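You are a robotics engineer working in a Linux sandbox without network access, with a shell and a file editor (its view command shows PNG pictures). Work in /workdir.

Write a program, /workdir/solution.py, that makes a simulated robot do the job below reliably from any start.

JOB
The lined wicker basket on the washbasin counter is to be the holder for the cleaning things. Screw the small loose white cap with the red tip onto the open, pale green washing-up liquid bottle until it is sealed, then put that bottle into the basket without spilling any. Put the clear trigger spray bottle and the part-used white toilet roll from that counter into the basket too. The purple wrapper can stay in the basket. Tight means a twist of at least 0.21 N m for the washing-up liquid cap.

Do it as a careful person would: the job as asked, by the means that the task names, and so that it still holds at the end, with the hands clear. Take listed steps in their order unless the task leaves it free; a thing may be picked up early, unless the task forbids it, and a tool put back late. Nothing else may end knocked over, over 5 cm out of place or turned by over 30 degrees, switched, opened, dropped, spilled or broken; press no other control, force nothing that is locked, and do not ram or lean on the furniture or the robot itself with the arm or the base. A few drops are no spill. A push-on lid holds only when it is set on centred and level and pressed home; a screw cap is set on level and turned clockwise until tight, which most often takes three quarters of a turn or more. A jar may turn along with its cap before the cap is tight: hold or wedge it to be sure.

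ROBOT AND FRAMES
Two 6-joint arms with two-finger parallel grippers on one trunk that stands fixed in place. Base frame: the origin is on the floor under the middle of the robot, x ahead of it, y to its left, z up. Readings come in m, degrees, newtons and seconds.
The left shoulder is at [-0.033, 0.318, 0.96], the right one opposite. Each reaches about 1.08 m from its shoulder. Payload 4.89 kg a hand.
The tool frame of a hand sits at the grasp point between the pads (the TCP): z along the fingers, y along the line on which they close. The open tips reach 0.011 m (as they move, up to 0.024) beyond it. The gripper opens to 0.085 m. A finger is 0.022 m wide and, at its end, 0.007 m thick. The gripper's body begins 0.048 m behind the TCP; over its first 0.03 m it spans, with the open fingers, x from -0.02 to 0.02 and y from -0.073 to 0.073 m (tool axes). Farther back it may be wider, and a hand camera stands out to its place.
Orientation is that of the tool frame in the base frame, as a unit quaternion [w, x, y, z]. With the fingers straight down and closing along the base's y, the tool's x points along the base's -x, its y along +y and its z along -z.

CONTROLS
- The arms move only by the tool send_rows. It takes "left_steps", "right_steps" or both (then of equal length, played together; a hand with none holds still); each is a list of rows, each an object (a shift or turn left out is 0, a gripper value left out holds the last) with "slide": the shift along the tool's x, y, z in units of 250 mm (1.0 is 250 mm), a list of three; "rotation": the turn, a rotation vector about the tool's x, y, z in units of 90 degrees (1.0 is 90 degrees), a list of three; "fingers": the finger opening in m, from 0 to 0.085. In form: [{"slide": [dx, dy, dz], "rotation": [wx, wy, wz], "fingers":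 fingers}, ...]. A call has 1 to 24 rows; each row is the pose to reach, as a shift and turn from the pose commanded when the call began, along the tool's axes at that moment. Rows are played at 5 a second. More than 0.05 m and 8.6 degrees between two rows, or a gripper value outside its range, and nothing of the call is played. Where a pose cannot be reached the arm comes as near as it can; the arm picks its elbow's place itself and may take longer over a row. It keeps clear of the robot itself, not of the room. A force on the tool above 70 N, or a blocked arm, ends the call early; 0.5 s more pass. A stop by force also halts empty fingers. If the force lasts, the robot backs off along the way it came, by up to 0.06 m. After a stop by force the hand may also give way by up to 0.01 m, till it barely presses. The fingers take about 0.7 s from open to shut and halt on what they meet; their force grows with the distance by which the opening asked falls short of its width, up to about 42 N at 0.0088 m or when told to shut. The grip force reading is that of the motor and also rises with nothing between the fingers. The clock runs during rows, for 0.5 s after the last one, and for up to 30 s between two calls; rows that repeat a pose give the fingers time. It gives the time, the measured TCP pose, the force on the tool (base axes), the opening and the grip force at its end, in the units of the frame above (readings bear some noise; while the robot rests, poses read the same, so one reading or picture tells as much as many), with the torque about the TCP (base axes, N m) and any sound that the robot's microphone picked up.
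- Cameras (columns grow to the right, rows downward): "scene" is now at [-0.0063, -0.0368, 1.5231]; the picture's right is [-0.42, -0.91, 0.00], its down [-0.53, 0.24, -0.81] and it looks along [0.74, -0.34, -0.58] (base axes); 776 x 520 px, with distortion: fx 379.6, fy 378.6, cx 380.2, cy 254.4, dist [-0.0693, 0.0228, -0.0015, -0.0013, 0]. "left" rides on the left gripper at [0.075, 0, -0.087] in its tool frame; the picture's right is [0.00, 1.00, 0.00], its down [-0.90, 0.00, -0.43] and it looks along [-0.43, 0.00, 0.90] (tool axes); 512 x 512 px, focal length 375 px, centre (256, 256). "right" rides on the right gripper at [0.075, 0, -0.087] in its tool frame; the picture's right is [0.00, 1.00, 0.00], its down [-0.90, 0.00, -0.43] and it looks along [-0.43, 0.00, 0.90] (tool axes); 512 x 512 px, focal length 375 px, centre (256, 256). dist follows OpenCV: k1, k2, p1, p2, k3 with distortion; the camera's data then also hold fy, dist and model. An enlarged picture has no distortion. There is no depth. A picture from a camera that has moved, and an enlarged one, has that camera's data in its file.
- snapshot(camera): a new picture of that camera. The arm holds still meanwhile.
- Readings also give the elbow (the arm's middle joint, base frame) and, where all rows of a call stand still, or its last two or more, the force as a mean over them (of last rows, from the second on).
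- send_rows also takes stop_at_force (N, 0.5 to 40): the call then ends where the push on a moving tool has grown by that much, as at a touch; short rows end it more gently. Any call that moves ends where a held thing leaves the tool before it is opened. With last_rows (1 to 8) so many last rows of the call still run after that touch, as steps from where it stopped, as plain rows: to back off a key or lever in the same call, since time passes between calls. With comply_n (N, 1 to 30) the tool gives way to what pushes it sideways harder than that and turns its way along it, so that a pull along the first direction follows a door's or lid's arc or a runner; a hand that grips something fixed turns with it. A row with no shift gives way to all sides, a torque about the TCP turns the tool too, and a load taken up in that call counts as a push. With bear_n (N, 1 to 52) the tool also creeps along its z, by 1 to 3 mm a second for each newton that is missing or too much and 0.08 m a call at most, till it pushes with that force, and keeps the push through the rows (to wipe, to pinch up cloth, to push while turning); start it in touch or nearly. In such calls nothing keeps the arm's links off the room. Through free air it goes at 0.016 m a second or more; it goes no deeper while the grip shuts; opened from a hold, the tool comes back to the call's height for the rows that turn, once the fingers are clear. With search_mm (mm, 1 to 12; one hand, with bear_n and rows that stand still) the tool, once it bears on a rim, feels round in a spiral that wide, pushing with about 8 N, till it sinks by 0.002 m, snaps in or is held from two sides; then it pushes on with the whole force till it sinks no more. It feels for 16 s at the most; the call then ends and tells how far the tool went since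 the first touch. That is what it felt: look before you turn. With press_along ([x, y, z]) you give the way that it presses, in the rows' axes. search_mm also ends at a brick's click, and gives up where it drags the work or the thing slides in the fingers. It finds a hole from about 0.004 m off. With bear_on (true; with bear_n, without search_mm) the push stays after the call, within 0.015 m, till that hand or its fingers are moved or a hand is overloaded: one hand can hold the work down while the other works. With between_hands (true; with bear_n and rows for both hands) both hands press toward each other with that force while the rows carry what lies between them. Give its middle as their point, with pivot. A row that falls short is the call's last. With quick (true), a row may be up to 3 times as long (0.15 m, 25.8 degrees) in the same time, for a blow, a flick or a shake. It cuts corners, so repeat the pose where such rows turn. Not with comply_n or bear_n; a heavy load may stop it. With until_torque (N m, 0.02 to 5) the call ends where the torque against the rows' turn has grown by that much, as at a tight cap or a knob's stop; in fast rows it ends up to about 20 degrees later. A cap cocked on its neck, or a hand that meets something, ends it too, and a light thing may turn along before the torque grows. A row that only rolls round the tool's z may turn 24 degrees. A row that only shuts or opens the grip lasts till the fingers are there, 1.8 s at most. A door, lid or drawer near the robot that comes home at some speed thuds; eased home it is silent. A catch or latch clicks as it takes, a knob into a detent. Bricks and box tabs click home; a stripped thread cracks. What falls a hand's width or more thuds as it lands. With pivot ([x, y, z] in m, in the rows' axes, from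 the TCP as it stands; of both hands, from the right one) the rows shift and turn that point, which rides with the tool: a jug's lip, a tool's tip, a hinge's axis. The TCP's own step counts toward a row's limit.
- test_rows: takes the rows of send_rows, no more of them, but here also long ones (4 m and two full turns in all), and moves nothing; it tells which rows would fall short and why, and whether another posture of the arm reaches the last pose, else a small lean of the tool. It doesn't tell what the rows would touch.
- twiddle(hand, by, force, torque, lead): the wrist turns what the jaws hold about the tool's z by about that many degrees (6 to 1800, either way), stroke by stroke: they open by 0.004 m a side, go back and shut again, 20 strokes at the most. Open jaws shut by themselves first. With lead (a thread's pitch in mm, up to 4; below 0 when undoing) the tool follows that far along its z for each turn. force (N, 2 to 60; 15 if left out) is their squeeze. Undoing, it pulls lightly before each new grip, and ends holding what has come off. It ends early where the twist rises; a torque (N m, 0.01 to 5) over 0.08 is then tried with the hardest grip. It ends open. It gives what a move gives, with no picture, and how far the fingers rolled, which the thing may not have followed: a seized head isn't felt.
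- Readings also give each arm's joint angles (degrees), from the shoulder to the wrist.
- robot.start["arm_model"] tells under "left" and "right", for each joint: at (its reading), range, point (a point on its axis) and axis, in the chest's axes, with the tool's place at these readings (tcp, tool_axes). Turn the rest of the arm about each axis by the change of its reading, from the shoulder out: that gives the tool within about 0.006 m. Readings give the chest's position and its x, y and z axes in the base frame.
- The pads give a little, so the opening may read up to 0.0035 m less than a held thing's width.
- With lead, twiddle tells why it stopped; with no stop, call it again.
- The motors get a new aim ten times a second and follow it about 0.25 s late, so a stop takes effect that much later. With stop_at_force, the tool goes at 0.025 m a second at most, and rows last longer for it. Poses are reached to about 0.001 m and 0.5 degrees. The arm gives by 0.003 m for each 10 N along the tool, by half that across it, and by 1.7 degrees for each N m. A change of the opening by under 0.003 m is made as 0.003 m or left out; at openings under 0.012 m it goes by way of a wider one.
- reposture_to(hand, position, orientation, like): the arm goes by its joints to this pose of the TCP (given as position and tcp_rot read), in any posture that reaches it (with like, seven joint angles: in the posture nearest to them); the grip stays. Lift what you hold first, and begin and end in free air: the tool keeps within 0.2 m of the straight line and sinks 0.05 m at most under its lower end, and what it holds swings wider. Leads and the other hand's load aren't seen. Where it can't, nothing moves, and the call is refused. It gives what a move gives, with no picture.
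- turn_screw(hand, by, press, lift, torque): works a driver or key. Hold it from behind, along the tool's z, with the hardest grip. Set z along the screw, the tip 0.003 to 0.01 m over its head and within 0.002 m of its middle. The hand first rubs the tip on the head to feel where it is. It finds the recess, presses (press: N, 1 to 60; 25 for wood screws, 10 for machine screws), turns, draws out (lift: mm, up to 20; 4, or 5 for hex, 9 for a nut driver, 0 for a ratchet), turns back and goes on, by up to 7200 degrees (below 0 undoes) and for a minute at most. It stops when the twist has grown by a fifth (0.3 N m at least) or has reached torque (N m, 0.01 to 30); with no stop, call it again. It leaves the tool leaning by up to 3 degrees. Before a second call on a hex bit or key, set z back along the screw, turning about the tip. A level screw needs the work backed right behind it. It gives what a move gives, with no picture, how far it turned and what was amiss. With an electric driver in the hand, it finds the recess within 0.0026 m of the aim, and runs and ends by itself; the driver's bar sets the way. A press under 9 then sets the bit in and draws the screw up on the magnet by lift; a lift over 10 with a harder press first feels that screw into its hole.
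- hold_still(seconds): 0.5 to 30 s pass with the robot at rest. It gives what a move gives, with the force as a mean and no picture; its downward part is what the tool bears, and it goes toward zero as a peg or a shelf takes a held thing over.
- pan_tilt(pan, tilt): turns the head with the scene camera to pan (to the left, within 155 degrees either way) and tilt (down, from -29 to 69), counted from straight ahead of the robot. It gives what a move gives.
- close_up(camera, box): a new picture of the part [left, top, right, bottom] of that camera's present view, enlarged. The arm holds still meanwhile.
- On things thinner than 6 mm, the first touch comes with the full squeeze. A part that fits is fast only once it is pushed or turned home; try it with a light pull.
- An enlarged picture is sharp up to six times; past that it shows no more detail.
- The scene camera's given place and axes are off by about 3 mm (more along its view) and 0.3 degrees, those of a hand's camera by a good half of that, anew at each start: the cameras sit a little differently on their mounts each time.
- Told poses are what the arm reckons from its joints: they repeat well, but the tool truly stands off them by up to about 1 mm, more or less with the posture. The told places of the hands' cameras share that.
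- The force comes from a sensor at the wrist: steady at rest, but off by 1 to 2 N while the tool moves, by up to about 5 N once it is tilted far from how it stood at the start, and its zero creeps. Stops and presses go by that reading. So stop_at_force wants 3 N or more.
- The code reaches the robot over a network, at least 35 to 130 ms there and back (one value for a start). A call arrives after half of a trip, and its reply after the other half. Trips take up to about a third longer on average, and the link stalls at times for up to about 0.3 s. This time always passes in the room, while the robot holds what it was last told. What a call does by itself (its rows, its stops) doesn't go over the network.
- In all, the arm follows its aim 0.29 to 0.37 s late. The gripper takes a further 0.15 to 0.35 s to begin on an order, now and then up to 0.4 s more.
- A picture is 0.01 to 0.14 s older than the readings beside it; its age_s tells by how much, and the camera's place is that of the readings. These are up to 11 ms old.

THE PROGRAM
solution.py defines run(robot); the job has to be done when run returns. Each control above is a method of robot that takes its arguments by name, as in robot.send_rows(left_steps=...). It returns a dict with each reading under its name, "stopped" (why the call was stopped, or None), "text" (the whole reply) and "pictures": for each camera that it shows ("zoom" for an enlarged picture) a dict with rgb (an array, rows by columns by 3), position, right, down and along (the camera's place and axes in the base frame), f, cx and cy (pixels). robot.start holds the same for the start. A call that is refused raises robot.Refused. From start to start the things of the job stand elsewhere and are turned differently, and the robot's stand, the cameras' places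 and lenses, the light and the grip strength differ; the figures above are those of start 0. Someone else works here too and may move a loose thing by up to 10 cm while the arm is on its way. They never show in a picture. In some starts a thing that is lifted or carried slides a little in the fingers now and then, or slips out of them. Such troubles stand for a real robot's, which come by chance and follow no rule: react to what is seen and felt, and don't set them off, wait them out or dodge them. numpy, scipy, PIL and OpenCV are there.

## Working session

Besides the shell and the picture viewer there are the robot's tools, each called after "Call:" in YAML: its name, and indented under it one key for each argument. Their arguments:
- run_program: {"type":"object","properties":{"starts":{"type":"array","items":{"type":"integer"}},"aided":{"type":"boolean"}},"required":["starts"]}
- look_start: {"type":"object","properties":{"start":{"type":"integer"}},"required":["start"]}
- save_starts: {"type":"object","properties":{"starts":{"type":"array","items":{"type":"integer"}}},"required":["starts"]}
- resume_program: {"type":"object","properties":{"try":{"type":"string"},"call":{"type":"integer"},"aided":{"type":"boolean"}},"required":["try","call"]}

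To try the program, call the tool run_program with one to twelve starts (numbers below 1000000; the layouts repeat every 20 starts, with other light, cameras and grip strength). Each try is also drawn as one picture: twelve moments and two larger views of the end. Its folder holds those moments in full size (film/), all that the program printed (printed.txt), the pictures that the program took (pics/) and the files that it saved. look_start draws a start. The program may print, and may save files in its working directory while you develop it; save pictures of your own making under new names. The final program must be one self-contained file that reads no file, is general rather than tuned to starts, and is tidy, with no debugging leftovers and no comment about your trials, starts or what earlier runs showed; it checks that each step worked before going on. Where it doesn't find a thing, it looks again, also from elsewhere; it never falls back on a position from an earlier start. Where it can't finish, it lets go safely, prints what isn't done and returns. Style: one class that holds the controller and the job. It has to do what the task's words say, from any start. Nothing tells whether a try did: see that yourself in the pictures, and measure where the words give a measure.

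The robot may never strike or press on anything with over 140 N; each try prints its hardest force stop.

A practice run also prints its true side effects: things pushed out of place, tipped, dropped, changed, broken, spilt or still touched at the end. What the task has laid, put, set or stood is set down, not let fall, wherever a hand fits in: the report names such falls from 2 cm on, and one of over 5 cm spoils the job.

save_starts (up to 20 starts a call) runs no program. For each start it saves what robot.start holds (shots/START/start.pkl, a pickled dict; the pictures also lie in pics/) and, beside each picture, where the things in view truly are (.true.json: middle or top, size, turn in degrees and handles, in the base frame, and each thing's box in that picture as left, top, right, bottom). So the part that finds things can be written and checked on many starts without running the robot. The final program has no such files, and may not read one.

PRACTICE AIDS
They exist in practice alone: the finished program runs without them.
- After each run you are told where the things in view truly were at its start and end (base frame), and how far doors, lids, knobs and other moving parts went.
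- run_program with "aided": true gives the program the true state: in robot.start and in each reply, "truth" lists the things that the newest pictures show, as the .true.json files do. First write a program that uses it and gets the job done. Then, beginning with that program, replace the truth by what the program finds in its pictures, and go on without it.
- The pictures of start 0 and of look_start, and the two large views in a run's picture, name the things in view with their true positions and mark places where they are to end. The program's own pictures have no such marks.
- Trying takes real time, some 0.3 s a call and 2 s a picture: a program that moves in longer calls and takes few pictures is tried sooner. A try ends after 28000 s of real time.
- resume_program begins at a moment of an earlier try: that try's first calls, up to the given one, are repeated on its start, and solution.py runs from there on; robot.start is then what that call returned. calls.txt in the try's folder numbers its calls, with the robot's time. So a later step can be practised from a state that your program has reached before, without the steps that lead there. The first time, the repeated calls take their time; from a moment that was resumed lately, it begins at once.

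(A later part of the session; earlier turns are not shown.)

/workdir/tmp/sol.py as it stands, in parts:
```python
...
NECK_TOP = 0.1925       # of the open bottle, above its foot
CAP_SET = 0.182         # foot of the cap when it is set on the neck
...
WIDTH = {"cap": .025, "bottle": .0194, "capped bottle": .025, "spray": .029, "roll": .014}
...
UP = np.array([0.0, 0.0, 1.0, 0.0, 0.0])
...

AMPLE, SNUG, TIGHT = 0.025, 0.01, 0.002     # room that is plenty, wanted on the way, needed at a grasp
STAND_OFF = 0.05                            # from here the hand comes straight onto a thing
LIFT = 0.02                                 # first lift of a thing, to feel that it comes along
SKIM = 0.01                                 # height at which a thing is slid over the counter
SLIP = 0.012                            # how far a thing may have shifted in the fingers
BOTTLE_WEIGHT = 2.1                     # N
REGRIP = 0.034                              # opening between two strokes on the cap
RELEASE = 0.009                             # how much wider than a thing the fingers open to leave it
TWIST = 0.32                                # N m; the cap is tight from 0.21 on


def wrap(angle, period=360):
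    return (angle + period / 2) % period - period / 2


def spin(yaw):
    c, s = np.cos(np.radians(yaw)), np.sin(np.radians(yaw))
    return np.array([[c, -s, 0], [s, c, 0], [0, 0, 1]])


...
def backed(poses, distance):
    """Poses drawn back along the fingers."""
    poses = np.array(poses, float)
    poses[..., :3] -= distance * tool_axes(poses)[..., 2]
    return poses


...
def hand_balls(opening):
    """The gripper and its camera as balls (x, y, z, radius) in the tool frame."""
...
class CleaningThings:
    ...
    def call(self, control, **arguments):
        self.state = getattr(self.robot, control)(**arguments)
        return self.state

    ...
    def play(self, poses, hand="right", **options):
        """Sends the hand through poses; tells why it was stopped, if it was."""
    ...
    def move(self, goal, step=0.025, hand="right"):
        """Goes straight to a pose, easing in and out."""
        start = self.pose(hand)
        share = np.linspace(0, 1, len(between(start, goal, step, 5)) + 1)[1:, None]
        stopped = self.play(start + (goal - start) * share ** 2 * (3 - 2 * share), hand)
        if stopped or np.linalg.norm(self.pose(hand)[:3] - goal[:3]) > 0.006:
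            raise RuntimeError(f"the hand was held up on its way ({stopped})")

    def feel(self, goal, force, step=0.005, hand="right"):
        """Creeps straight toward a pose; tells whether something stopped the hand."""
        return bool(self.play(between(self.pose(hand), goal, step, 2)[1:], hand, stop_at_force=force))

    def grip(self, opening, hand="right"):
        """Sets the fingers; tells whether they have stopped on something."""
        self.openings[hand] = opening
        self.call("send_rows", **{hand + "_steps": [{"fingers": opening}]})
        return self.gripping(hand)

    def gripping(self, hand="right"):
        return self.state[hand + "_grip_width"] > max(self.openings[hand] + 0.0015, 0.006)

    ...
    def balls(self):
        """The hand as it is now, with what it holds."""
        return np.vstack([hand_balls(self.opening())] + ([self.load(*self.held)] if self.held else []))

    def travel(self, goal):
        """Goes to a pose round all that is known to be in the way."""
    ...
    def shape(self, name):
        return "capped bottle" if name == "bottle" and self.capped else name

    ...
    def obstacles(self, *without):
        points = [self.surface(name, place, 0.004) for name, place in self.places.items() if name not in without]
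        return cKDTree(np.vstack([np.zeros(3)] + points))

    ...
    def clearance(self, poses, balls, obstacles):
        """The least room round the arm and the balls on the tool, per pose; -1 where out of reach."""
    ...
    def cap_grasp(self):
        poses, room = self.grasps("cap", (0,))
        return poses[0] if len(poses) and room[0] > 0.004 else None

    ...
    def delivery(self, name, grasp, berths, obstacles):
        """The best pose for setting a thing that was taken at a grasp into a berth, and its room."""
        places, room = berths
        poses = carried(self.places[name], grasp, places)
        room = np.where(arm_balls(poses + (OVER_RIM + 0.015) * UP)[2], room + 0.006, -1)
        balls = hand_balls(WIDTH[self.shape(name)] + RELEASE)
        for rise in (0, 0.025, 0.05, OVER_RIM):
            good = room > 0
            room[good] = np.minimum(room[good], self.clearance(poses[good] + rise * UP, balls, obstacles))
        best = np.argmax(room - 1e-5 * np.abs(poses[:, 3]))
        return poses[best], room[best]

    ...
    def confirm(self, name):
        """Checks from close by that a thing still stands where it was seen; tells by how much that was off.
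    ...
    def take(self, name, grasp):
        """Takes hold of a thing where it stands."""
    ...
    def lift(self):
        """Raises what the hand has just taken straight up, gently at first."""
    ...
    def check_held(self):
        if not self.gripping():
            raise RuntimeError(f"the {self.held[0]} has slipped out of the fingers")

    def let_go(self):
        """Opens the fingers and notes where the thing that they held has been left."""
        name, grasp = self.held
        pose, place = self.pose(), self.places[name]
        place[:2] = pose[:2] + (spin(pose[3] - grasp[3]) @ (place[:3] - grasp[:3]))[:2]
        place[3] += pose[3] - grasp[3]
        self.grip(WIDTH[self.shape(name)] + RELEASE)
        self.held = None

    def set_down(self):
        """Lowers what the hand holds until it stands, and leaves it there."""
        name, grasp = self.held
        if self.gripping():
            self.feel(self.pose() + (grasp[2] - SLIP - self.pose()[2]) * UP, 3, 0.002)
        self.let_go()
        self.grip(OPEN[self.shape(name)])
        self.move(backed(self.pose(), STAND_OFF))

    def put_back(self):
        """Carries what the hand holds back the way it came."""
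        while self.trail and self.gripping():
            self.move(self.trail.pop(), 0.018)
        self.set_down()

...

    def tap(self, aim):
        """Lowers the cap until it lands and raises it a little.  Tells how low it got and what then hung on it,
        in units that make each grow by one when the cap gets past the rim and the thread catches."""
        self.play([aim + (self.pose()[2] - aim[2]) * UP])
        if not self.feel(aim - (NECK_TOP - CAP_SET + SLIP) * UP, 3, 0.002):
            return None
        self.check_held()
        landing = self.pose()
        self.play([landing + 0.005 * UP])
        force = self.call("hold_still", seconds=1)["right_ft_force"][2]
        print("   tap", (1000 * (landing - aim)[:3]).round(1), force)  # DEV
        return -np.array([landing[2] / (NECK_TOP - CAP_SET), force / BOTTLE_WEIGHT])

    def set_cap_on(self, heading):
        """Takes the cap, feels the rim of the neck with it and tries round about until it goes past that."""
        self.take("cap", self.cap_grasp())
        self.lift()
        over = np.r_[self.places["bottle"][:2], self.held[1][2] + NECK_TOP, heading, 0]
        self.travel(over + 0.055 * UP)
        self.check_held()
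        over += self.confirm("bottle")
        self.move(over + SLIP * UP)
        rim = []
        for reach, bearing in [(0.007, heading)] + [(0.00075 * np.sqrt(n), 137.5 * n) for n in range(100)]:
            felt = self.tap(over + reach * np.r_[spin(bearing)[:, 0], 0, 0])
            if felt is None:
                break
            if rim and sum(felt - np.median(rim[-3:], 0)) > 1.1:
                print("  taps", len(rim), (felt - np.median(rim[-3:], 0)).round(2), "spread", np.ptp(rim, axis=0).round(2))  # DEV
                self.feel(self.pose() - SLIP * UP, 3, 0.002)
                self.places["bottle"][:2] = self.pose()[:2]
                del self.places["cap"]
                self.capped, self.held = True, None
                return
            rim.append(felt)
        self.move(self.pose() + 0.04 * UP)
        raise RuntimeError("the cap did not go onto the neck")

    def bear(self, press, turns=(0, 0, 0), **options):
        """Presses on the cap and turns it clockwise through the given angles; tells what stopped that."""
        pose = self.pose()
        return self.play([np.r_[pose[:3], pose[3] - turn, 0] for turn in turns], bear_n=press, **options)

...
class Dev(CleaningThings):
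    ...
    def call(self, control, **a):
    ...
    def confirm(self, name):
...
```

```bash
cd /workdir && cat src/d_see.py && cat src/a2_vision.py && cat dev/fake.py && cat dev/build.sh && cat src/z_dev.py
```

```text
    # ------------------------------------------------------------------ seeing

    def look(self):
        """A view from the right hand, less what the hand hides."""
        view = make_view(self.robot.snapshot(camera="right")["pictures"]["right"])
        (position, axes), balls = self.tool(), hand_balls(self.opening())
        return screened(view, np.column_stack([balls[:, :3] @ axes.T + position, balls[:, 3].clip(0.006) + 0.002]))

    def behind(self, views, names):
        """The views less what some things hide."""
        for name in names:
            points = self.surface(name, self.places[name], 0.005, CLEAR_UP_TO.get(name, 0))
            balls = np.column_stack([points, np.full(len(points), 0.005)])
            views = [screened(view, balls, "red" in MARKS[self.shape(name)]) for view in views]
        return views

    def in_basket(self, points):
        basket = self.places["basket"]
        return (np.abs((points - basket[:3]) @ spin(basket[3]))[..., :2] < (0.1, 0.08)).all(-1)

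    def stowed(self, name):
        return name in STOWAGE and {name, "basket"} <= set(self.places) and self.in_basket(self.places[name][:3])

    def make_out(self, views):
        """Finds the things in the views, on the counter or in the basket; tells which are missing."""
        spots, missing = SPOTS.copy(), []
        for name in ("basket", "roll", "bottle", "spray", "cap"):
            if name == "bottle" and self.capped and not self.run_down:
                self.capped = find(views, "capped bottle", spots)[0] > LEAST_MATCH["capped bottle"]
            if name == "cap" and self.capped:
                break
            match, place = find(views, self.shape(name), spots)
            self.note(name, match, place)  # DEV
            if match < LEAST_MATCH[self.shape(name)]:
                missing.append(name)
                continue
            self.places[name] = place
            views = self.behind(views, [name])
            if name == "basket":
                place[3] = wrap(place[3], 180)
                spots[self.in_basket(spots), 2] += BASKET_FLOOR
        return missing

    def survey(self):
        """Looks at the counter from several sides, and from more if something is missing."""
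        views = []
        for poses in VIEWPOINTS:
            for pose in poses:
                self.travel(np.array(pose, float))
                views.append(self.look())
            missing = self.make_out(views)
            if not missing:
                break
        if not all(map(self.stowed, missing)):
            raise RuntimeError(f"the {' and the '.join(missing)} cannot be seen")

    def confirm(self, name):
        """Checks from close by that a thing still stands where it was seen; tells by how much that was off.
        A poor close view yields to two surveys that agree."""
        before = self.places[name]
        views = self.behind([self.look()], set(self.places) - {name, *(self.held or ())[:1]})
        match, place = best_fit(views, self.shape(name), [before], 0.008, 33)
        self.note(name, match, place)  # DEV
        if match > LEAST_MATCH[self.shape(name)]:
            self.places[name] = (before + place) / 2
        elif not any(np.linalg.norm(before[:3] - doubted) < 0.005 for doubted in self.doubted):
            self.doubted.append(before[:3].copy())
            raise RuntimeError(f"the {name} is no longer where it was")
        return np.r_[self.places[name][:3] - before[:3], 0, 0]

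    def note(self, *a):  # DEV
        pass  # DEV
def ring(radius, height, count=8):
    return [(radius * np.cos(a), radius * np.sin(a), height) for a in np.arange(count) * 2 * np.pi / count]


# Points of each shape that show a certain colour.
MARKS = {
    "cap": {"red": ring(.004, .035), "pale": ring(.004, .012, 4)},
    "bottle": {"green": [(x, 0, z) for x in (-.02, 0, .02) for z in (.115, .135, .155)] + [(0, 0, .172), (0, 0, .185)]},
    "capped bottle": {"red": ring(.004, CAP_HOME + .035), "pale": ring(.004, CAP_HOME + .012, 4)},
    "spray": {"red": [(-.048, y, z) for y in (-.006, .006) for z in (.243, .252)]
              + [(-.044, 0, .26), (-.036, 0, .263), (-.032, 0, .229), (-.036, 0, .22), (-.041, 0, .211)],
              "pale": [(x, 0, .248) for x in (-.025, -.01, .005, .02, .033)] + ring(.008, .205, 4)},
    "roll": {"dark": ring(.012, .097), "pale": ring(.028, .097, 12)},
    "basket": {"dark": [(x, y, z) for x in (-.09, 0, .09) for y in (-.065, 0, .065) for z in (.02, .08)],
               "pale": outline((12, [(.197, 0, .112, .089)]), 24)[0]},
}
# The range of yaws that look different, the step in which they are tried, how far off the colours may lead,
# and how many places of fitting colour are looked into.
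SEARCH = {"cap": (1, 1, .006, 3), "bottle": (180, 15, .012, 2), "capped bottle": (180, 15, .006, 3),
          "spray": (360, 12, .009, 2), "roll": (1, 1, .009, 3), "basket": (180, 6, .018, 1)}
LEAST_MATCH = {"cap": .1, "bottle": .1, "capped bottle": .17, "spray": .1, "roll": .35, "basket": .15}
CLEAR_UP_TO = {"bottle": .178, "spray": .195}       # below this height one sees through them

SPOTS = np.array([(x, y, COUNTER) for x in np.arange(0.58, 0.89, 0.006) for y in np.arange(-0.57, -0.09, 0.006)])

# Poses from which the hand looks at the counter; the second lot is for when something stays hidden.
VIEWPOINTS = [
    [(.533, -.24, 1.328, 0, 22.5), (.684, -.4, 1.282, 0, 6.5), (.605, -.292, 1.179, -22, 38.5),
     (.554, -.41, 1.137, 0, 42.5), (.592, -.508, 1.157, 27, 42.5), (.68, -.5, 1.21, 55, 30)],
    [(.643, -.495, 1.238, 15, 16.5), (.66, -.34, 1.2, 0, 0), (.606, -.25, 1.243, -30, 19.5)],
]


@functools.lru_cache(None)
def mesh_edges(shape):
    """Short edges all over a shape: their middles, their spans and the normals of the two faces at each."""
    edges = []
    for part in SHAPES[shape]:
        rings = outline(part, 144 if shape == "basket" else 40)
        rings = np.concatenate([np.linspace(low, high, int(abs(high - low).max() / 0.008) + 1, endpoint=False)
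                                for low, high in zip(rings, rings[1:])] + [rings[-1:]])
        up, around = np.diff(rings, axis=0), np.roll(rings, -1, 1) - rings
        faces = np.cross(around[1:] + around[:-1], up + np.roll(up, -1, 1))
        faces /= np.linalg.norm(faces, axis=2, keepdims=True)
        ends = np.broadcast_to((0, 0, 1.0), faces[:1].shape)
        edges.append(np.stack([rings[:-1] + up / 2, up, faces, np.roll(faces, 1, 1)], 2))
        edges.append(np.stack([rings + around / 2, around, np.concatenate([-ends, faces]),
                               np.concatenate([faces, ends])], 2))
    edges = np.concatenate([group.reshape(-1, 4, 3) for group in edges])
    return edges[np.linalg.norm(edges[:, 1], axis=1) > 1e-5].swapaxes(0, 1)


def depths(view, points):
    return (points - view["position"]) @ view["along"]


def project(view, points):
    local = (points - view["position"]) @ np.column_stack([view["right"], view["down"], view["along"]])
    return (local[..., :2] / local[..., 2:].clip(0.01) * view["f"] + (view["cx"], view["cy"])).astype(np.float32)


def sample(view, layer, points):
    """The values of a layer of a view at points that are indexed by two numbers."""
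    return cv2.remap(view[layer], project(view, points) - 0.5, None, cv2.INTER_LINEAR)


def ramp(value, low, high):
    return ((value - low) / (high - low)).clip(0, 1)


def make_view(picture):
    """A picture with layers for its colours and its edges.  White is the colour of the tiles and the basin."""
    colour = cv2.GaussianBlur(picture["rgb"] + np.float32(4), None, 1)
    colour /= np.median(colour[colour[..., 2] > 0.7 * np.percentile(colour[..., 2], 98)], 0)
    red, green, blue = np.log(colour).transpose(2, 0, 1)
    across, down = (cv2.Sobel(np.sqrt(colour), cv2.CV_32F, dx, 1 - dx, scale=1 / 8) for dx in (1, 0))
    return dict(
        picture,
        red=ramp(red - green, 0.5, 0.75) * ramp(red - blue, 0.7, 0.9) * ramp(red, -1.5, -1.1),
        green=ramp(cv2.GaussianBlur(green - 0.65 * red - 0.35 * blue, None, 2), 0.02, 0.07) * ramp(green, -1.4, -0.9),
        dark=ramp(green, -0.6, -1.1),
        pale=ramp(green, -0.8, -0.4) * ramp(np.abs(red - blue), 0.33, 0.2),
        edges=np.dstack([(a * b).mean(2) for a, b in ((across, across), (across, down), (down, down))]),
        screen=np.full(green.shape, 5, np.float32))


def screened(view, balls, red=False):
    """A view in which balls (x, y, z, radius) hide what lies behind them; red ones also claim the red there."""
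    screen, depth = view["screen"].copy(), depths(view, balls[:, :3])
    centres, radii = project(view, balls[:, :3]).astype(int), view["f"] * balls[:, 3] / depth.clip(0.01)
    for i in np.argsort(-depth)[:np.sum(depth > 0.04)]:
        cv2.circle(screen, centres[i].tolist(), int(radii[i]), depth[i], -1)
    return dict(view, screen=np.minimum(screen, view["screen"]),
                red=view["red"] * (screen == view["screen"]) if red else view["red"])


def shown(view, points):
    return sample(view, "screen", points) > depths(view, points).clip(0.01)


def colour_match(views, shape, yaw, spots):
    """How well the colours fit a shape that stands at each of the spots, from 0 to 1."""
    match = 1
    for layer, points in MARKS[shape].items():
        points = spots[:, None] + np.array(points) @ spin(yaw).T
        seen = np.array([shown(view, points) for view in views])
        values = np.array([sample(view, layer, points) for view in views])
        match = match * (seen * values).mean((0, 2)) / seen.mean((0, 2)).clip(0.35)
    return match ** (1 / len(MARKS[shape]))


def contour(view, shape, place):
    """Where a shape shows edges in a view: points from its foot, their normals in the picture, their lengths."""
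    middle, span, one, other = mesh_edges(shape) @ spin(place[3]).T
    sight = view["position"] - place[:3] - middle
    front = (one * sight).sum(1) > 0, (other * sight).sum(1) > 0
    shows = (front[0] != front[1]) | (front[0] & ((one * other).sum(1) < 0.5))
    middle, span = middle[shows], span[shows]
    run = project(view, place[:3] + middle + span / 2) - project(view, place[:3] + middle - span / 2)
    length = np.linalg.norm(run, axis=1) + 1e-6
    return middle, run[:, ::-1] * (1, -1) / length[:, None], length / view["f"]


def edge_match(views, shape, yaw, spots):
    """How well the edges fit a shape that stands at each of the spots, which lie close together."""
    total, seen, whole = 0, 0, 0
    for view in views:
        points, normals, lengths = contour(view, shape, np.r_[spots.mean(0), yaw])
        weights = lengths * shown(view, spots.mean(0) + points[None])[0]
        xx, xy, yy = sample(view, "edges", spots[:, None] + points).transpose(2, 0, 1)
        across = (xx * normals[:, 0] ** 2 + 2 * xy * normals.prod(1) + yy * normals[:, 1] ** 2).clip(0)
        across, along = np.sqrt(across), np.sqrt((xx + yy - across).clip(0))
        total = total + ((across - 1.5 * along).clip(0) / (across + 0.012)) @ weights
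        seen, whole = seen + weights.sum(), whole + lengths.sum()
    return total / max(seen, 0.25 * whole)


def patch(centre, reach, count):
    """A level square grid of points."""
    steps = np.linspace(-reach, reach, count)
    return centre[:3] + np.array([(dx, dy, 0) for dx in steps for dy in steps])


def best_fit(views, shape, guesses, reach, count=13):
    """The best match near any of the guessed places: (match, place)."""
    fits = []
    for guess in guesses:
        spots = patch(guess, reach, count)
        match = edge_match(views, shape, guess[3], spots) * (0.3 + colour_match(views, shape, guess[3], spots))
        fits.append((match.max(), np.r_[spots[match.argmax()], guess[3]]))
    return max(fits, key=lambda fit: fit[0])


def find(views, shape, spots):
    """The place of a shape that stands somewhere about the spots: (match, place)."""
    turn, step, reach, peaks = SEARCH[shape]
    guesses = []
    for yaw in range(0, turn, step):
        match = colour_match(views, shape, yaw, spots)
        for _ in range(peaks):
            guesses.append(np.r_[spots[match.argmax()], yaw])
            match[np.linalg.norm(spots - guesses[-1][:3], axis=1) < 0.03] = -1
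    place = best_fit(views, shape, guesses, reach)[1]
    for turns, reach in (((-1, -0.5, 0, 0.5, 1), reach / 3), ((-0.25, 0, 0.25), 0.0012)):
        match, place = best_fit(views, shape, [place + (0, 0, 0, step * t) for t in turns], reach, 9)
    return match, place
"""kinematic stand-in for the robot, to try the planning offline"""
import sys,time,numpy as np
sys.path.insert(0,'/workdir/dev'); sys.path.insert(0,'/workdir/tmp')
import sol as S
from layouts import layout
np.set_printoptions(precision=3,suppress=True,linewidth=160)
class J(S.CleaningThings):
    def __init__(s,places):
        class R:
            start={'right_grip_width':.085,'right_grasp_force':0,'right_ft_force':0,'time':0}
            class Refused(Exception): pass
        super().__init__(R); s.places=places; s.p=np.array([0.3965,-0.396,1.28,0,0.]); s.log=[]
    def pose(s,hand='right'): return s.p.copy()
    def move(s,g,step=0,hand='right'):
        if hand=='right': s.p=np.array(g,float)
    def park(s): pass
    def play(s,poses,**k): s.p=np.array(poses[-1])
    def confirm(s,n): return np.zeros(5)
    def feel(s,g,f,step=0):
        s.p=np.array(g,float)
        if s.held and s.held[0]=='cap': s.p[2]+=.005; return True
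        if s.held: s.p[2]+=S.SLIP if f==3 else S.SLIP; return True
        return False
    def tap(s,p):
        s.p=p+.003*S.UP; s.w=getattr(s,'w',0)+2; return np.ones(2)*s.w
    def lift(s):
        super().lift(); s.log[-1]+=' up%.0f'%(100*(s.p-s.held[1])[2])
    def gripping(s,hand='right'): return True
    def grip(s,o):
        s.state['right_grip_width']=o; return True
    def take(s,name,grasp):
        hold=s.shape(name)
        s.grip(S.OPEN[hold]); s.travel(S.backed(grasp,S.STAND_OFF)); s.p=grasp.copy(); s.grip(S.WIDTH[hold]); s.held=name,grasp.copy(); s.trail=[]
        s.log.append('%s h%d l%d r%.0f'%(hold[:8],grasp[3],grasp[4],1000*s.grasp_room(name,grasp[None],s.obstacles(name))[0]))
    def let_go(s):
        n=s.held[0]; super().let_go(); s.log[-1]+='>h%d r%.0f'%(s.p[3],1000*s.clearance(s.p,s.balls(),s.obstacles(n))[0])
        if s.stowed(n): s.places[n][2]=S.COUNTER+.011
        else: s.log[-1]+=' at %s'%s.places[n][:2]
    def survey(s):
        for p in S.VIEWPOINTS[0]: s.travel(np.array(p,float))
    def screw_down(s,a,b):
        s.log.append('arc %d..%d'%(a,b)); s.run_down=True; s.grip(.04); s.p=S.backed(s.p,.05)
    def tighten(s):
        stroke=s.last_stroke(s.held[1])
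        s.travel(stroke[0]); s.sealed=True; s.log[-1]+=' m%d%s'%(stroke[0,3],'' if S.arm_balls(stroke)[2].all() else '!')
def places_of(n):
    T=layout(n); P={k:np.array([*t['centre'][:2],S.COUNTER,t['yaw']],float) for k,t in T.items() if k!='trigger'}
    P['basket'][3]=S.wrap(P['basket'][3],180); P['cap']=np.array([.62,-.48,S.COUNTER,0]); return P
def trial(P,tag):
    j=J(P); t=time.time(); out=[]
    S.print=lambda *a,**k: out.append(' '.join(map(str,a))) if 'Trouble:' in str(a[0]) else None
    j.run(); print(tag,'%.0fs'%(time.time()-t),'OK' if not j.undone() else 'FAIL',' | '.join(j.log[:9]),set(out) or '',flush=True)
if __name__=='__main__':
    for n in map(int,sys.argv[1:]): trial(places_of(n),n)
#!/bin/sh
# build.sh oracle|dev|real [out]
cd /workdir
O=${2:-solution.py}
cat src/a_head.py src/a2_vision.py src/b_motion.py src/c_plan.py src/d_see.py src/e_job.py > $O
case $1 in
 oracle) cat src/z_dev.py >> $O; echo "ORACLE = True" >> $O;;
 dev) cat src/z_dev.py >> $O; echo "ORACLE = False" >> $O;;
 real) grep -v '# DEV$' $O > $O.t; mv $O.t $O;;
esac


import pickle, time
np.set_printoptions(precision=4, suppress=True, linewidth=200)
WATCH = 0
KEYS = dict(bottle='liquid bottle', spray='glass cleaner', roll='part-used', basket='wicker')


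class Dev(CleaningThings):
    def __init__(self, robot):
        super().__init__(robot)
        self.log, self.true, self.tag = [], {}, None
        self.aided = bool(robot.start.get('truth'))
        outer, self.raw = self, robot

        class Proxy:
            def __getattr__(_, k):
                return getattr(robot, k)

            def close_up(_, camera, box):
                return _.keep(robot.close_up(camera=camera, box=box), 'zoom')

            def snapshot(_, camera):
                return _.keep(robot.snapshot(camera=camera), camera)

            def keep(_, r, camera):
                outer.learn(r.get('truth') or [])
                outer.log.append(dict(tag=outer.tag, pic=r['pictures'][camera], truth=r.get('truth'), true=dict(outer.true),
                                      tool=outer.tool(), pose=outer.pose(), opening=outer.opening(), places={k: v.copy() for k, v in outer.places.items()},
                                      held=outer.held, capped=outer.capped, time=outer.state['time']))
                return r
        self.robot = Proxy()

    def call(self, control, **a):
        r = super().call(control, **a)
        for line in r['text'].split('\n'):
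            if 'leant' in line or 'sound' in line or 'heard' in line or 'thud' in line or 'crack' in line or 'short' in line: print('NOTE', line, r['time'], self.pose().round(3))
        print('     .', control, r['time'], self.pose().round(4), r['right_ft_force'], r['right_moment'], r['right_grip_width'], r['right_grasp_force'], (r['stopped'] or '')[:70])
        if WATCH and self.held and self.capped and self.aided and 'left_steps' in a or WATCH and self.sealed and self.held:
            T = self.raw.snapshot(camera='scene')['truth']
            print('     basket', [t['centre'] for t in T if 'wicker' in t['name']], self.pose('left').round(3))
        if WATCH and (r['time'] > WATCH): raise SystemExit
        return r

    def learn(self, T):
        for k, v in KEYS.items():
            for t in T:
                if v in t['name'] and 'foot_top_z' in t:
                    new = np.array([*t['centre'][:2], t['foot_top_z'][0], wrap(t['yaw'], 180) if k == 'basket' else t['yaw']], float)
                    if t['tilt'] > 8: print('  TILT', k, t['tilt'], t['centre'], self.state['time'])
                    self.true[k] = new
                    break

    def note(self, name, match, place):
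        t = self.true.get(name)
        e = '' if t is None else ' err %.1f %.1f y%.0f' % (*(1000 * (place - t)[:2]), wrap(place[3] - t[3], SEARCH[self.shape(name)][0]))
        print('   %s %s m%.2f %s%s' % (self.tag, name, match, place[:2].round(3), e))

    def survey(self):
        self.tag = 'survey%d' % len(self.log)
        try:
            super().survey()
        except RuntimeError as e:
            if not (self.aided and ORACLE): raise
            print('VISION', e)
        if self.aided and ORACLE:
            for k, t in self.true.items():
                if k not in self.places or np.linalg.norm((self.places[k] - t)[:2]) > .008 or abs(wrap(self.places[k][3] - t[3], SEARCH[self.shape(k)][0])) > 25:
                    print('OVERRIDE', k)
                    self.places[k] = t.copy()

    def confirm(self, name):
        self.tag = 'confirm:' + name
        before = self.places[name].copy()
        try:
            shift = super().confirm(name)
        except RuntimeError as e:
            if not (self.aided and ORACLE) or np.linalg.norm((self.true.get(name, before) - before)[:2]) > .01: raise
            print('VISION', e)
            return np.zeros(5)
        if self.aided and ORACLE and name in self.true and np.linalg.norm((self.true[name] - self.places[name])[:2]) > .005:
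            print('OVERRIDE', name, self.true[name] - before)
            self.places[name] = before
            if np.linalg.norm((self.true[name] - before)[:2]) > .01: raise RuntimeError('moved')
            return np.zeros(5)
        return shift


def run(robot):
    import builtins, io
    out, real = open('full.txt', 'w'), builtins.print
    def both(*a, **k):
        real(*a, **k, file=out)
        if str(a[0]).strip().startswith(('NOTE', 'Trouble:', 'OVERRIDE', 'VISION', 'Done', 'Not done', 'taps')): real(*a, **k)
    globals()['print'] = both
    job = Dev(robot)
    try:
        job.run()
    except SystemExit:
        pass
    finally:
        out.close()
        pickle.dump(job.log, open('log.pkl', 'wb'))
```

```bash
cd /workdir && cp -r src tmp/src_ctx5 && python - <<'EOF'
import re
def sub(path, old, new):
    s=open(path).read()
    assert s.count(old)==1,(path,old,s.count(old))
    open(path,'w').write(s.replace(old,new))
s=open('src/a_head.py').read()
a=s.index('AMPLE, SNUG, TIGHT ='); b=s.index('def wrap(')
s=s[:a]+'''AMPLE, SNUG, TIGHT = 0.025, 0.01, 0.002     # room that is plenty, wanted on the way, needed at a grasp
STAND_OFF = 0.05                            # from here the hand comes straight onto a thing
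LIFT = 0.02                                 # first lift of a thing, to feel that it comes along
SKIM = 0.01                                 # height at which a thing is slid over the counter
SLIP = 0.012                                # how far a thing may have shifted in the fingers
REGRIP = 0.034                              # opening between two strokes on the cap
RELEASE = 0.038                             # opening for leaving a thing
BOTTLE_WEIGHT = 2.1                         # N
TWIST = 0.32                                # N m; the cap is tight from 0.21 on


'''+s[b:]
open('src/a_head.py','w').write(s)
sub('src/c_plan.py','balls = hand_balls(WIDTH[self.shape(name)] + RELEASE)','balls = hand_balls(RELEASE)')
s=open('src/e_job.py').read()
a=s.index('    def let_go(self):'); b=s.index('    def put_back(self):')
s=s[:a]+'''    def let_go(self, away):
        """Notes where the held thing stands, opens the fingers and goes away; pinches there to feel that it stayed."""
        name, grasp = self.held
        pose, place = self.pose(), self.places[name]
        place[:2] = pose[:2] + (spin(pose[3] - grasp[3]) @ (place[:3] - grasp[:3]))[:2]
        place[3] += pose[3] - grasp[3]
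        self.held = None
        for wider in (0, 0.006, 0.012):
            self.grip(RELEASE + wider)
            self.move(away, 0.008)
            if not self.grip(0):
                break
            print("NOTE came along", name, self.state["right_grip_width"])  # DEV
            self.feel(pose, 3)
        self.grip(RELEASE)

    def set_down(self):
        """Lowers what the hand holds until it stands, and leaves it there."""
        if self.gripping():
            self.feel(self.pose() + (self.held[1][2] - SLIP - self.pose()[2]) * UP, 3, 0.002)
        self.let_go(backed(self.pose(), STAND_OFF + SLIP))

'''+s[b:]
a=s.index('    def tap(self, aim):'); b=s.index('    def bear(self')
s=s[:a]+'''    def tap(self, aim):
        """Lowers the cap until it lands and raises it a little.  Tells how low it got and what then hung on it,
        in units that make each grow by one when the cap gets past the rim and the thread catches."""
        self.play([aim + (self.pose()[2] - aim[2]) * UP])
        if not self.feel(aim - (NECK_TOP - CAP_SET + SLIP) * UP, 3, 0.002):
            self.move(aim + 0.04 * UP)
            raise RuntimeError("the cap met nothing where the neck should be")
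        self.check_held()
        landing = self.pose()
        self.play([landing + 0.005 * UP])
        force = self.call("hold_still", seconds=1)["right_ft_force"][2]
        print("   tap", (1000 * (landing - aim)[:3]).round(1), force)  # DEV
        return -np.array([landing[2] / (NECK_TOP - CAP_SET), force / BOTTLE_WEIGHT])

    def seat_cap(self, over):
        """Feels the rim of the neck with the cap, then taps in a spiral until the thread catches.
        A tap that is unlike those on the rim, but not clearly so, is repeated."""
        rim = [self.tap(over + 0.007 * np.r_[spin(over[3])[:, 0], 0, 0])]
        for n in range(100):
            aim = over + 0.00075 * np.sqrt(n) * np.r_[spin(137.5 * n)[:, 0], 0, 0]
            usual = np.median(rim[-3:], 0)
            for _ in range(4):
                rim.append(self.tap(aim))
                depth, weight = rim[-1] - usual
                if weight > 0.5 and depth + weight > 1.1:
                    print("  taps", n, len(rim), (rim[-1] - usual).round(2), "spread", np.ptp(rim[:-1], axis=0).round(2))  # DEV
                    return
                if depth + weight < 0.55:
                    break
            else:
                print("  taps unclear", n, (rim[-4:] - usual).round(2).tolist())  # DEV
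                if np.mean(rim[-4:] - usual, 0)[1] > 0.7:
                    return
        self.move(self.pose() + 0.04 * UP)
        raise RuntimeError("the cap did not go onto the neck")

    def set_cap_on(self, heading):
        """Takes the cap from the counter and sets it on the neck; the fingers stay shut on it."""
        self.take("cap", self.cap_grasp())
        self.lift()
        over = np.r_[self.places["bottle"][:2], self.held[1][2] + NECK_TOP, heading, 0]
        self.travel(over + 0.055 * UP)
        self.check_held()
        over += self.confirm("bottle")
        self.move(over + SLIP * UP)
        self.seat_cap(over)
        self.feel(self.pose() - SLIP * UP, 3, 0.002)
        self.places["bottle"][:2] = self.pose()[:2]
        del self.places["cap"]
        self.capped, self.held = True, None

'''+s[b:]
old='''        self.let_go()
        self.move(self.pose() + 0.06 * UP, 0.008)
'''
assert old in s
s=s.replace(old,'''        self.let_go(self.pose() + (STAND_OFF + SLIP) * UP)
''')
open('src/e_job.py','w').write(s)
sub('dev/fake.py','''    def let_go(s):
        n=s.held[0]; super().let_go(); s.log[-1]+='>h%d r%.0f'%(s.p[3],1000*s.clearance(s.p,s.balls(),s.obstacles(n))[0])''','''    def let_go(s,away):
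        n=s.held[0]; p=s.p.copy(); super().let_go(away); s.log[-1]+='>h%d r%.0f'%(s.p[3],1000*s.clearance(p,s.balls(),s.obstacles(n))[0])''')
sub('dev/fake.py',"s.state['right_grip_width']=o; return True","s.state['right_grip_width']=o; return False")
EOF
dev/build.sh dev tmp/sol.py && (python dev/fake.py 0 1 2 3 4 5 6 7 8 9 & python dev/fake.py 10 11 12 13 14 15 16 17 18 19; wait)
```

```text
0 8s OK cap h-10 l0 r16 up21 | arc 50..-40 | capped b h10 l20 r22 up22 m95>h-30 r15 | spray h5 l30 r25 up22>h8 r25 | roll h40 l5 r16 up21>h-1 r7 
10 9s OK cap h-40 l0 r20 up21 | arc 110..20 | capped b h-40 l30 r18 up22 m45>h90 r25 | spray h14 l30 r25 up22>h0 r25 | roll h0 l5 r18 up21>h0 r7 
11 10s OK bottle h0 l10 r22>h0 r19 at [ 0.825 -0.345] | cap h-30 l0 r9 up21 | arc 50..-40 | capped b h-40 l20 r17 up22 m4>h40 r17 | spray h18 l30 r25 up21>h1 r25 | roll h0 l5 r21 up21>h1 r7 
12 8s OK cap h-50 l0 r15 up21 | arc 110..20 | capped b h-40 l30 r18 up22 m45>h90 r25 | spray h14 l30 r25 up22>h0 r25 | roll h0 l5 r24 up21>h-1 r7 
13 8s OK cap h50 l0 r10 up21 | arc 110..20 | capped b h-40 l30 r18 up22 m45>h90 r25 | spray h14 l30 r25 up22>h0 r25 | roll h0 l5 r25 up21>h0 r7 
14 9s OK bottle h-20 l20 r15>h-20 r13 at [ 0.825 -0.36 ] | cap h-40 l0 r17 up21 | arc 50..-40 | capped b h-60 l30 r17 up22 m-20>h35 r17 | spray h-65 l30 r25 up20>h8 r25 | roll h0 l5 r22 up21>h0 r7 
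15 8s OK cap h30 l0 r6 up21 | arc 110..20 | capped b h-40 l30 r18 up22 m45>h88 r25 | spray h14 l30 r25 up22>h8 r25 | roll h0 l5 r25 up21>h8 r7 
1 46s OK spray h75 l0 r25>h75 r25 at [ 0.75 -0.39] | bottle h20 l20 r9>h20 r11 at [ 0.825 -0.45 ] | cap h100 l0 r18 up21 | arc 50..-40 | capped b h-10 l30 r10 up22 m33>h78 r19 | spray h75 l40 r19 up22>h0 r25 | roll h0 l5 r25 up21>h-1 r7 
16 8s OK cap h-50 l0 r20 up21 | arc 110..20 | capped b h-40 l30 r18 up22 m45>h90 r25 | spray h14 l30 r25 up22>h10 r25 | roll h0 l5 r25 up21>h11 r7 
17 7s OK cap h130 l0 r12 up21 | arc 110..20 | capped b h-50 l20 r19 up22 m35>h-9 r25 | spray h14 l50 r25 up22>h99 r25 | roll h0 l0 r25 up22>h-20 r7 
2 18s OK spray h14 l0 r25>h14 r25 at [ 0.75 -0.45] | bottle h-30 l20 r10>h-30 r13 at [ 0.825 -0.375] | cap h-40 l0 r19 up21 | arc 50..0 | capped b h-30 l30 r17 up22 m34>h80 r24 | spray h14 l40 r25 up22>h11 r25 | roll h0 l5 r25 up21>h12 r7 
18 8s OK cap h-60 l0 r9 up21 | arc 110..20 | capped b h-40 l30 r18 up22 m45>h90 r25 | spray h14 l30 r25 up22>h0 r25 | roll h0 l5 r25 up21>h-1 r7 
3 8s OK cap h-10 l0 r16 up21 | arc 50..-40 | capped b h-50 l30 r18 up22 m35>h65 r25 | spray h-8 l40 r25 up22>h3 r25 | roll h0 l5 r25 up21>h-5 r7 
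19 11s OK bottle h0 l20 r18>h0 r22 at [ 0.825 -0.375] | cap h50 l0 r5 up21 | arc 50..-40 | capped b h20 l20 r25 up22 m100>h-25 r15 | spray h-8 l30 r25 up22>h0 r25 | roll h0 l5 r25 up21>h1 r7 
4 9s OK cap h30 l0 r6 up21 | arc 50..-40 | capped b h-60 l30 r25 up22 m60>h95 r25 | spray h14 l20 r25 up19>h0 r25 | roll h0 l5 r25 up21>h0 r7 
5 8s OK cap h-40 l0 r19 up21 | arc 110..20 | capped b h-40 l30 r18 up22 m45>h90 r25 | spray h14 l30 r25 up22>h0 r25 | roll h30 l5 r18 up21>h-2 r7 
6 21s OK spray h14 l0 r25>h14 r25 at [ 0.735 -0.45 ] | bottle h-30 l20 r15>h-30 r12 at [ 0.825 -0.375] | cap h50 l0 r10 up21 | arc 50..-20 | capped b h-40 l20 r19 up22 m3>h25 r17 | spray h14 l30 r25 up22>h-13 r25 | roll h0 l5 r25 up21>h-13 r7 
7 10s OK cap h50 l0 r13 up21 | arc 50..-40 | capped b h-10 l20 r18 up22 m129>h8 r16 | spray h-15 l30 r25 up22>h12 r25 | roll h0 l5 r25 up21>h3 r7 
8 8s OK cap h-40 l0 r21 up21 | arc 110..20 | capped b h-60 l30 r20 up22 m25>h63 r22 | spray h14 l40 r25 up22>h3 r25 | roll h0 l5 r25 up21>h4 r7 
9 11s OK spray h14 l0 r25>h14 r25 at [ 0.75 -0.45] | bottle h-30 l20 r9>h-30 r13 at [ 0.825 -0.375] | cap h-40 l0 r8 up21 | arc 50..0 | capped b h-60 l40 r18 up22 m58>h93 r6 | spray h14 l30 r25 up22>h0 r25 | roll h0 l5 r25 up21>h1 r7 
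```

```bash
cd /workdir && dev/build.sh dev && python -c "import ast;ast.parse(open('solution.py').read())"
```

```text
(no output)
```

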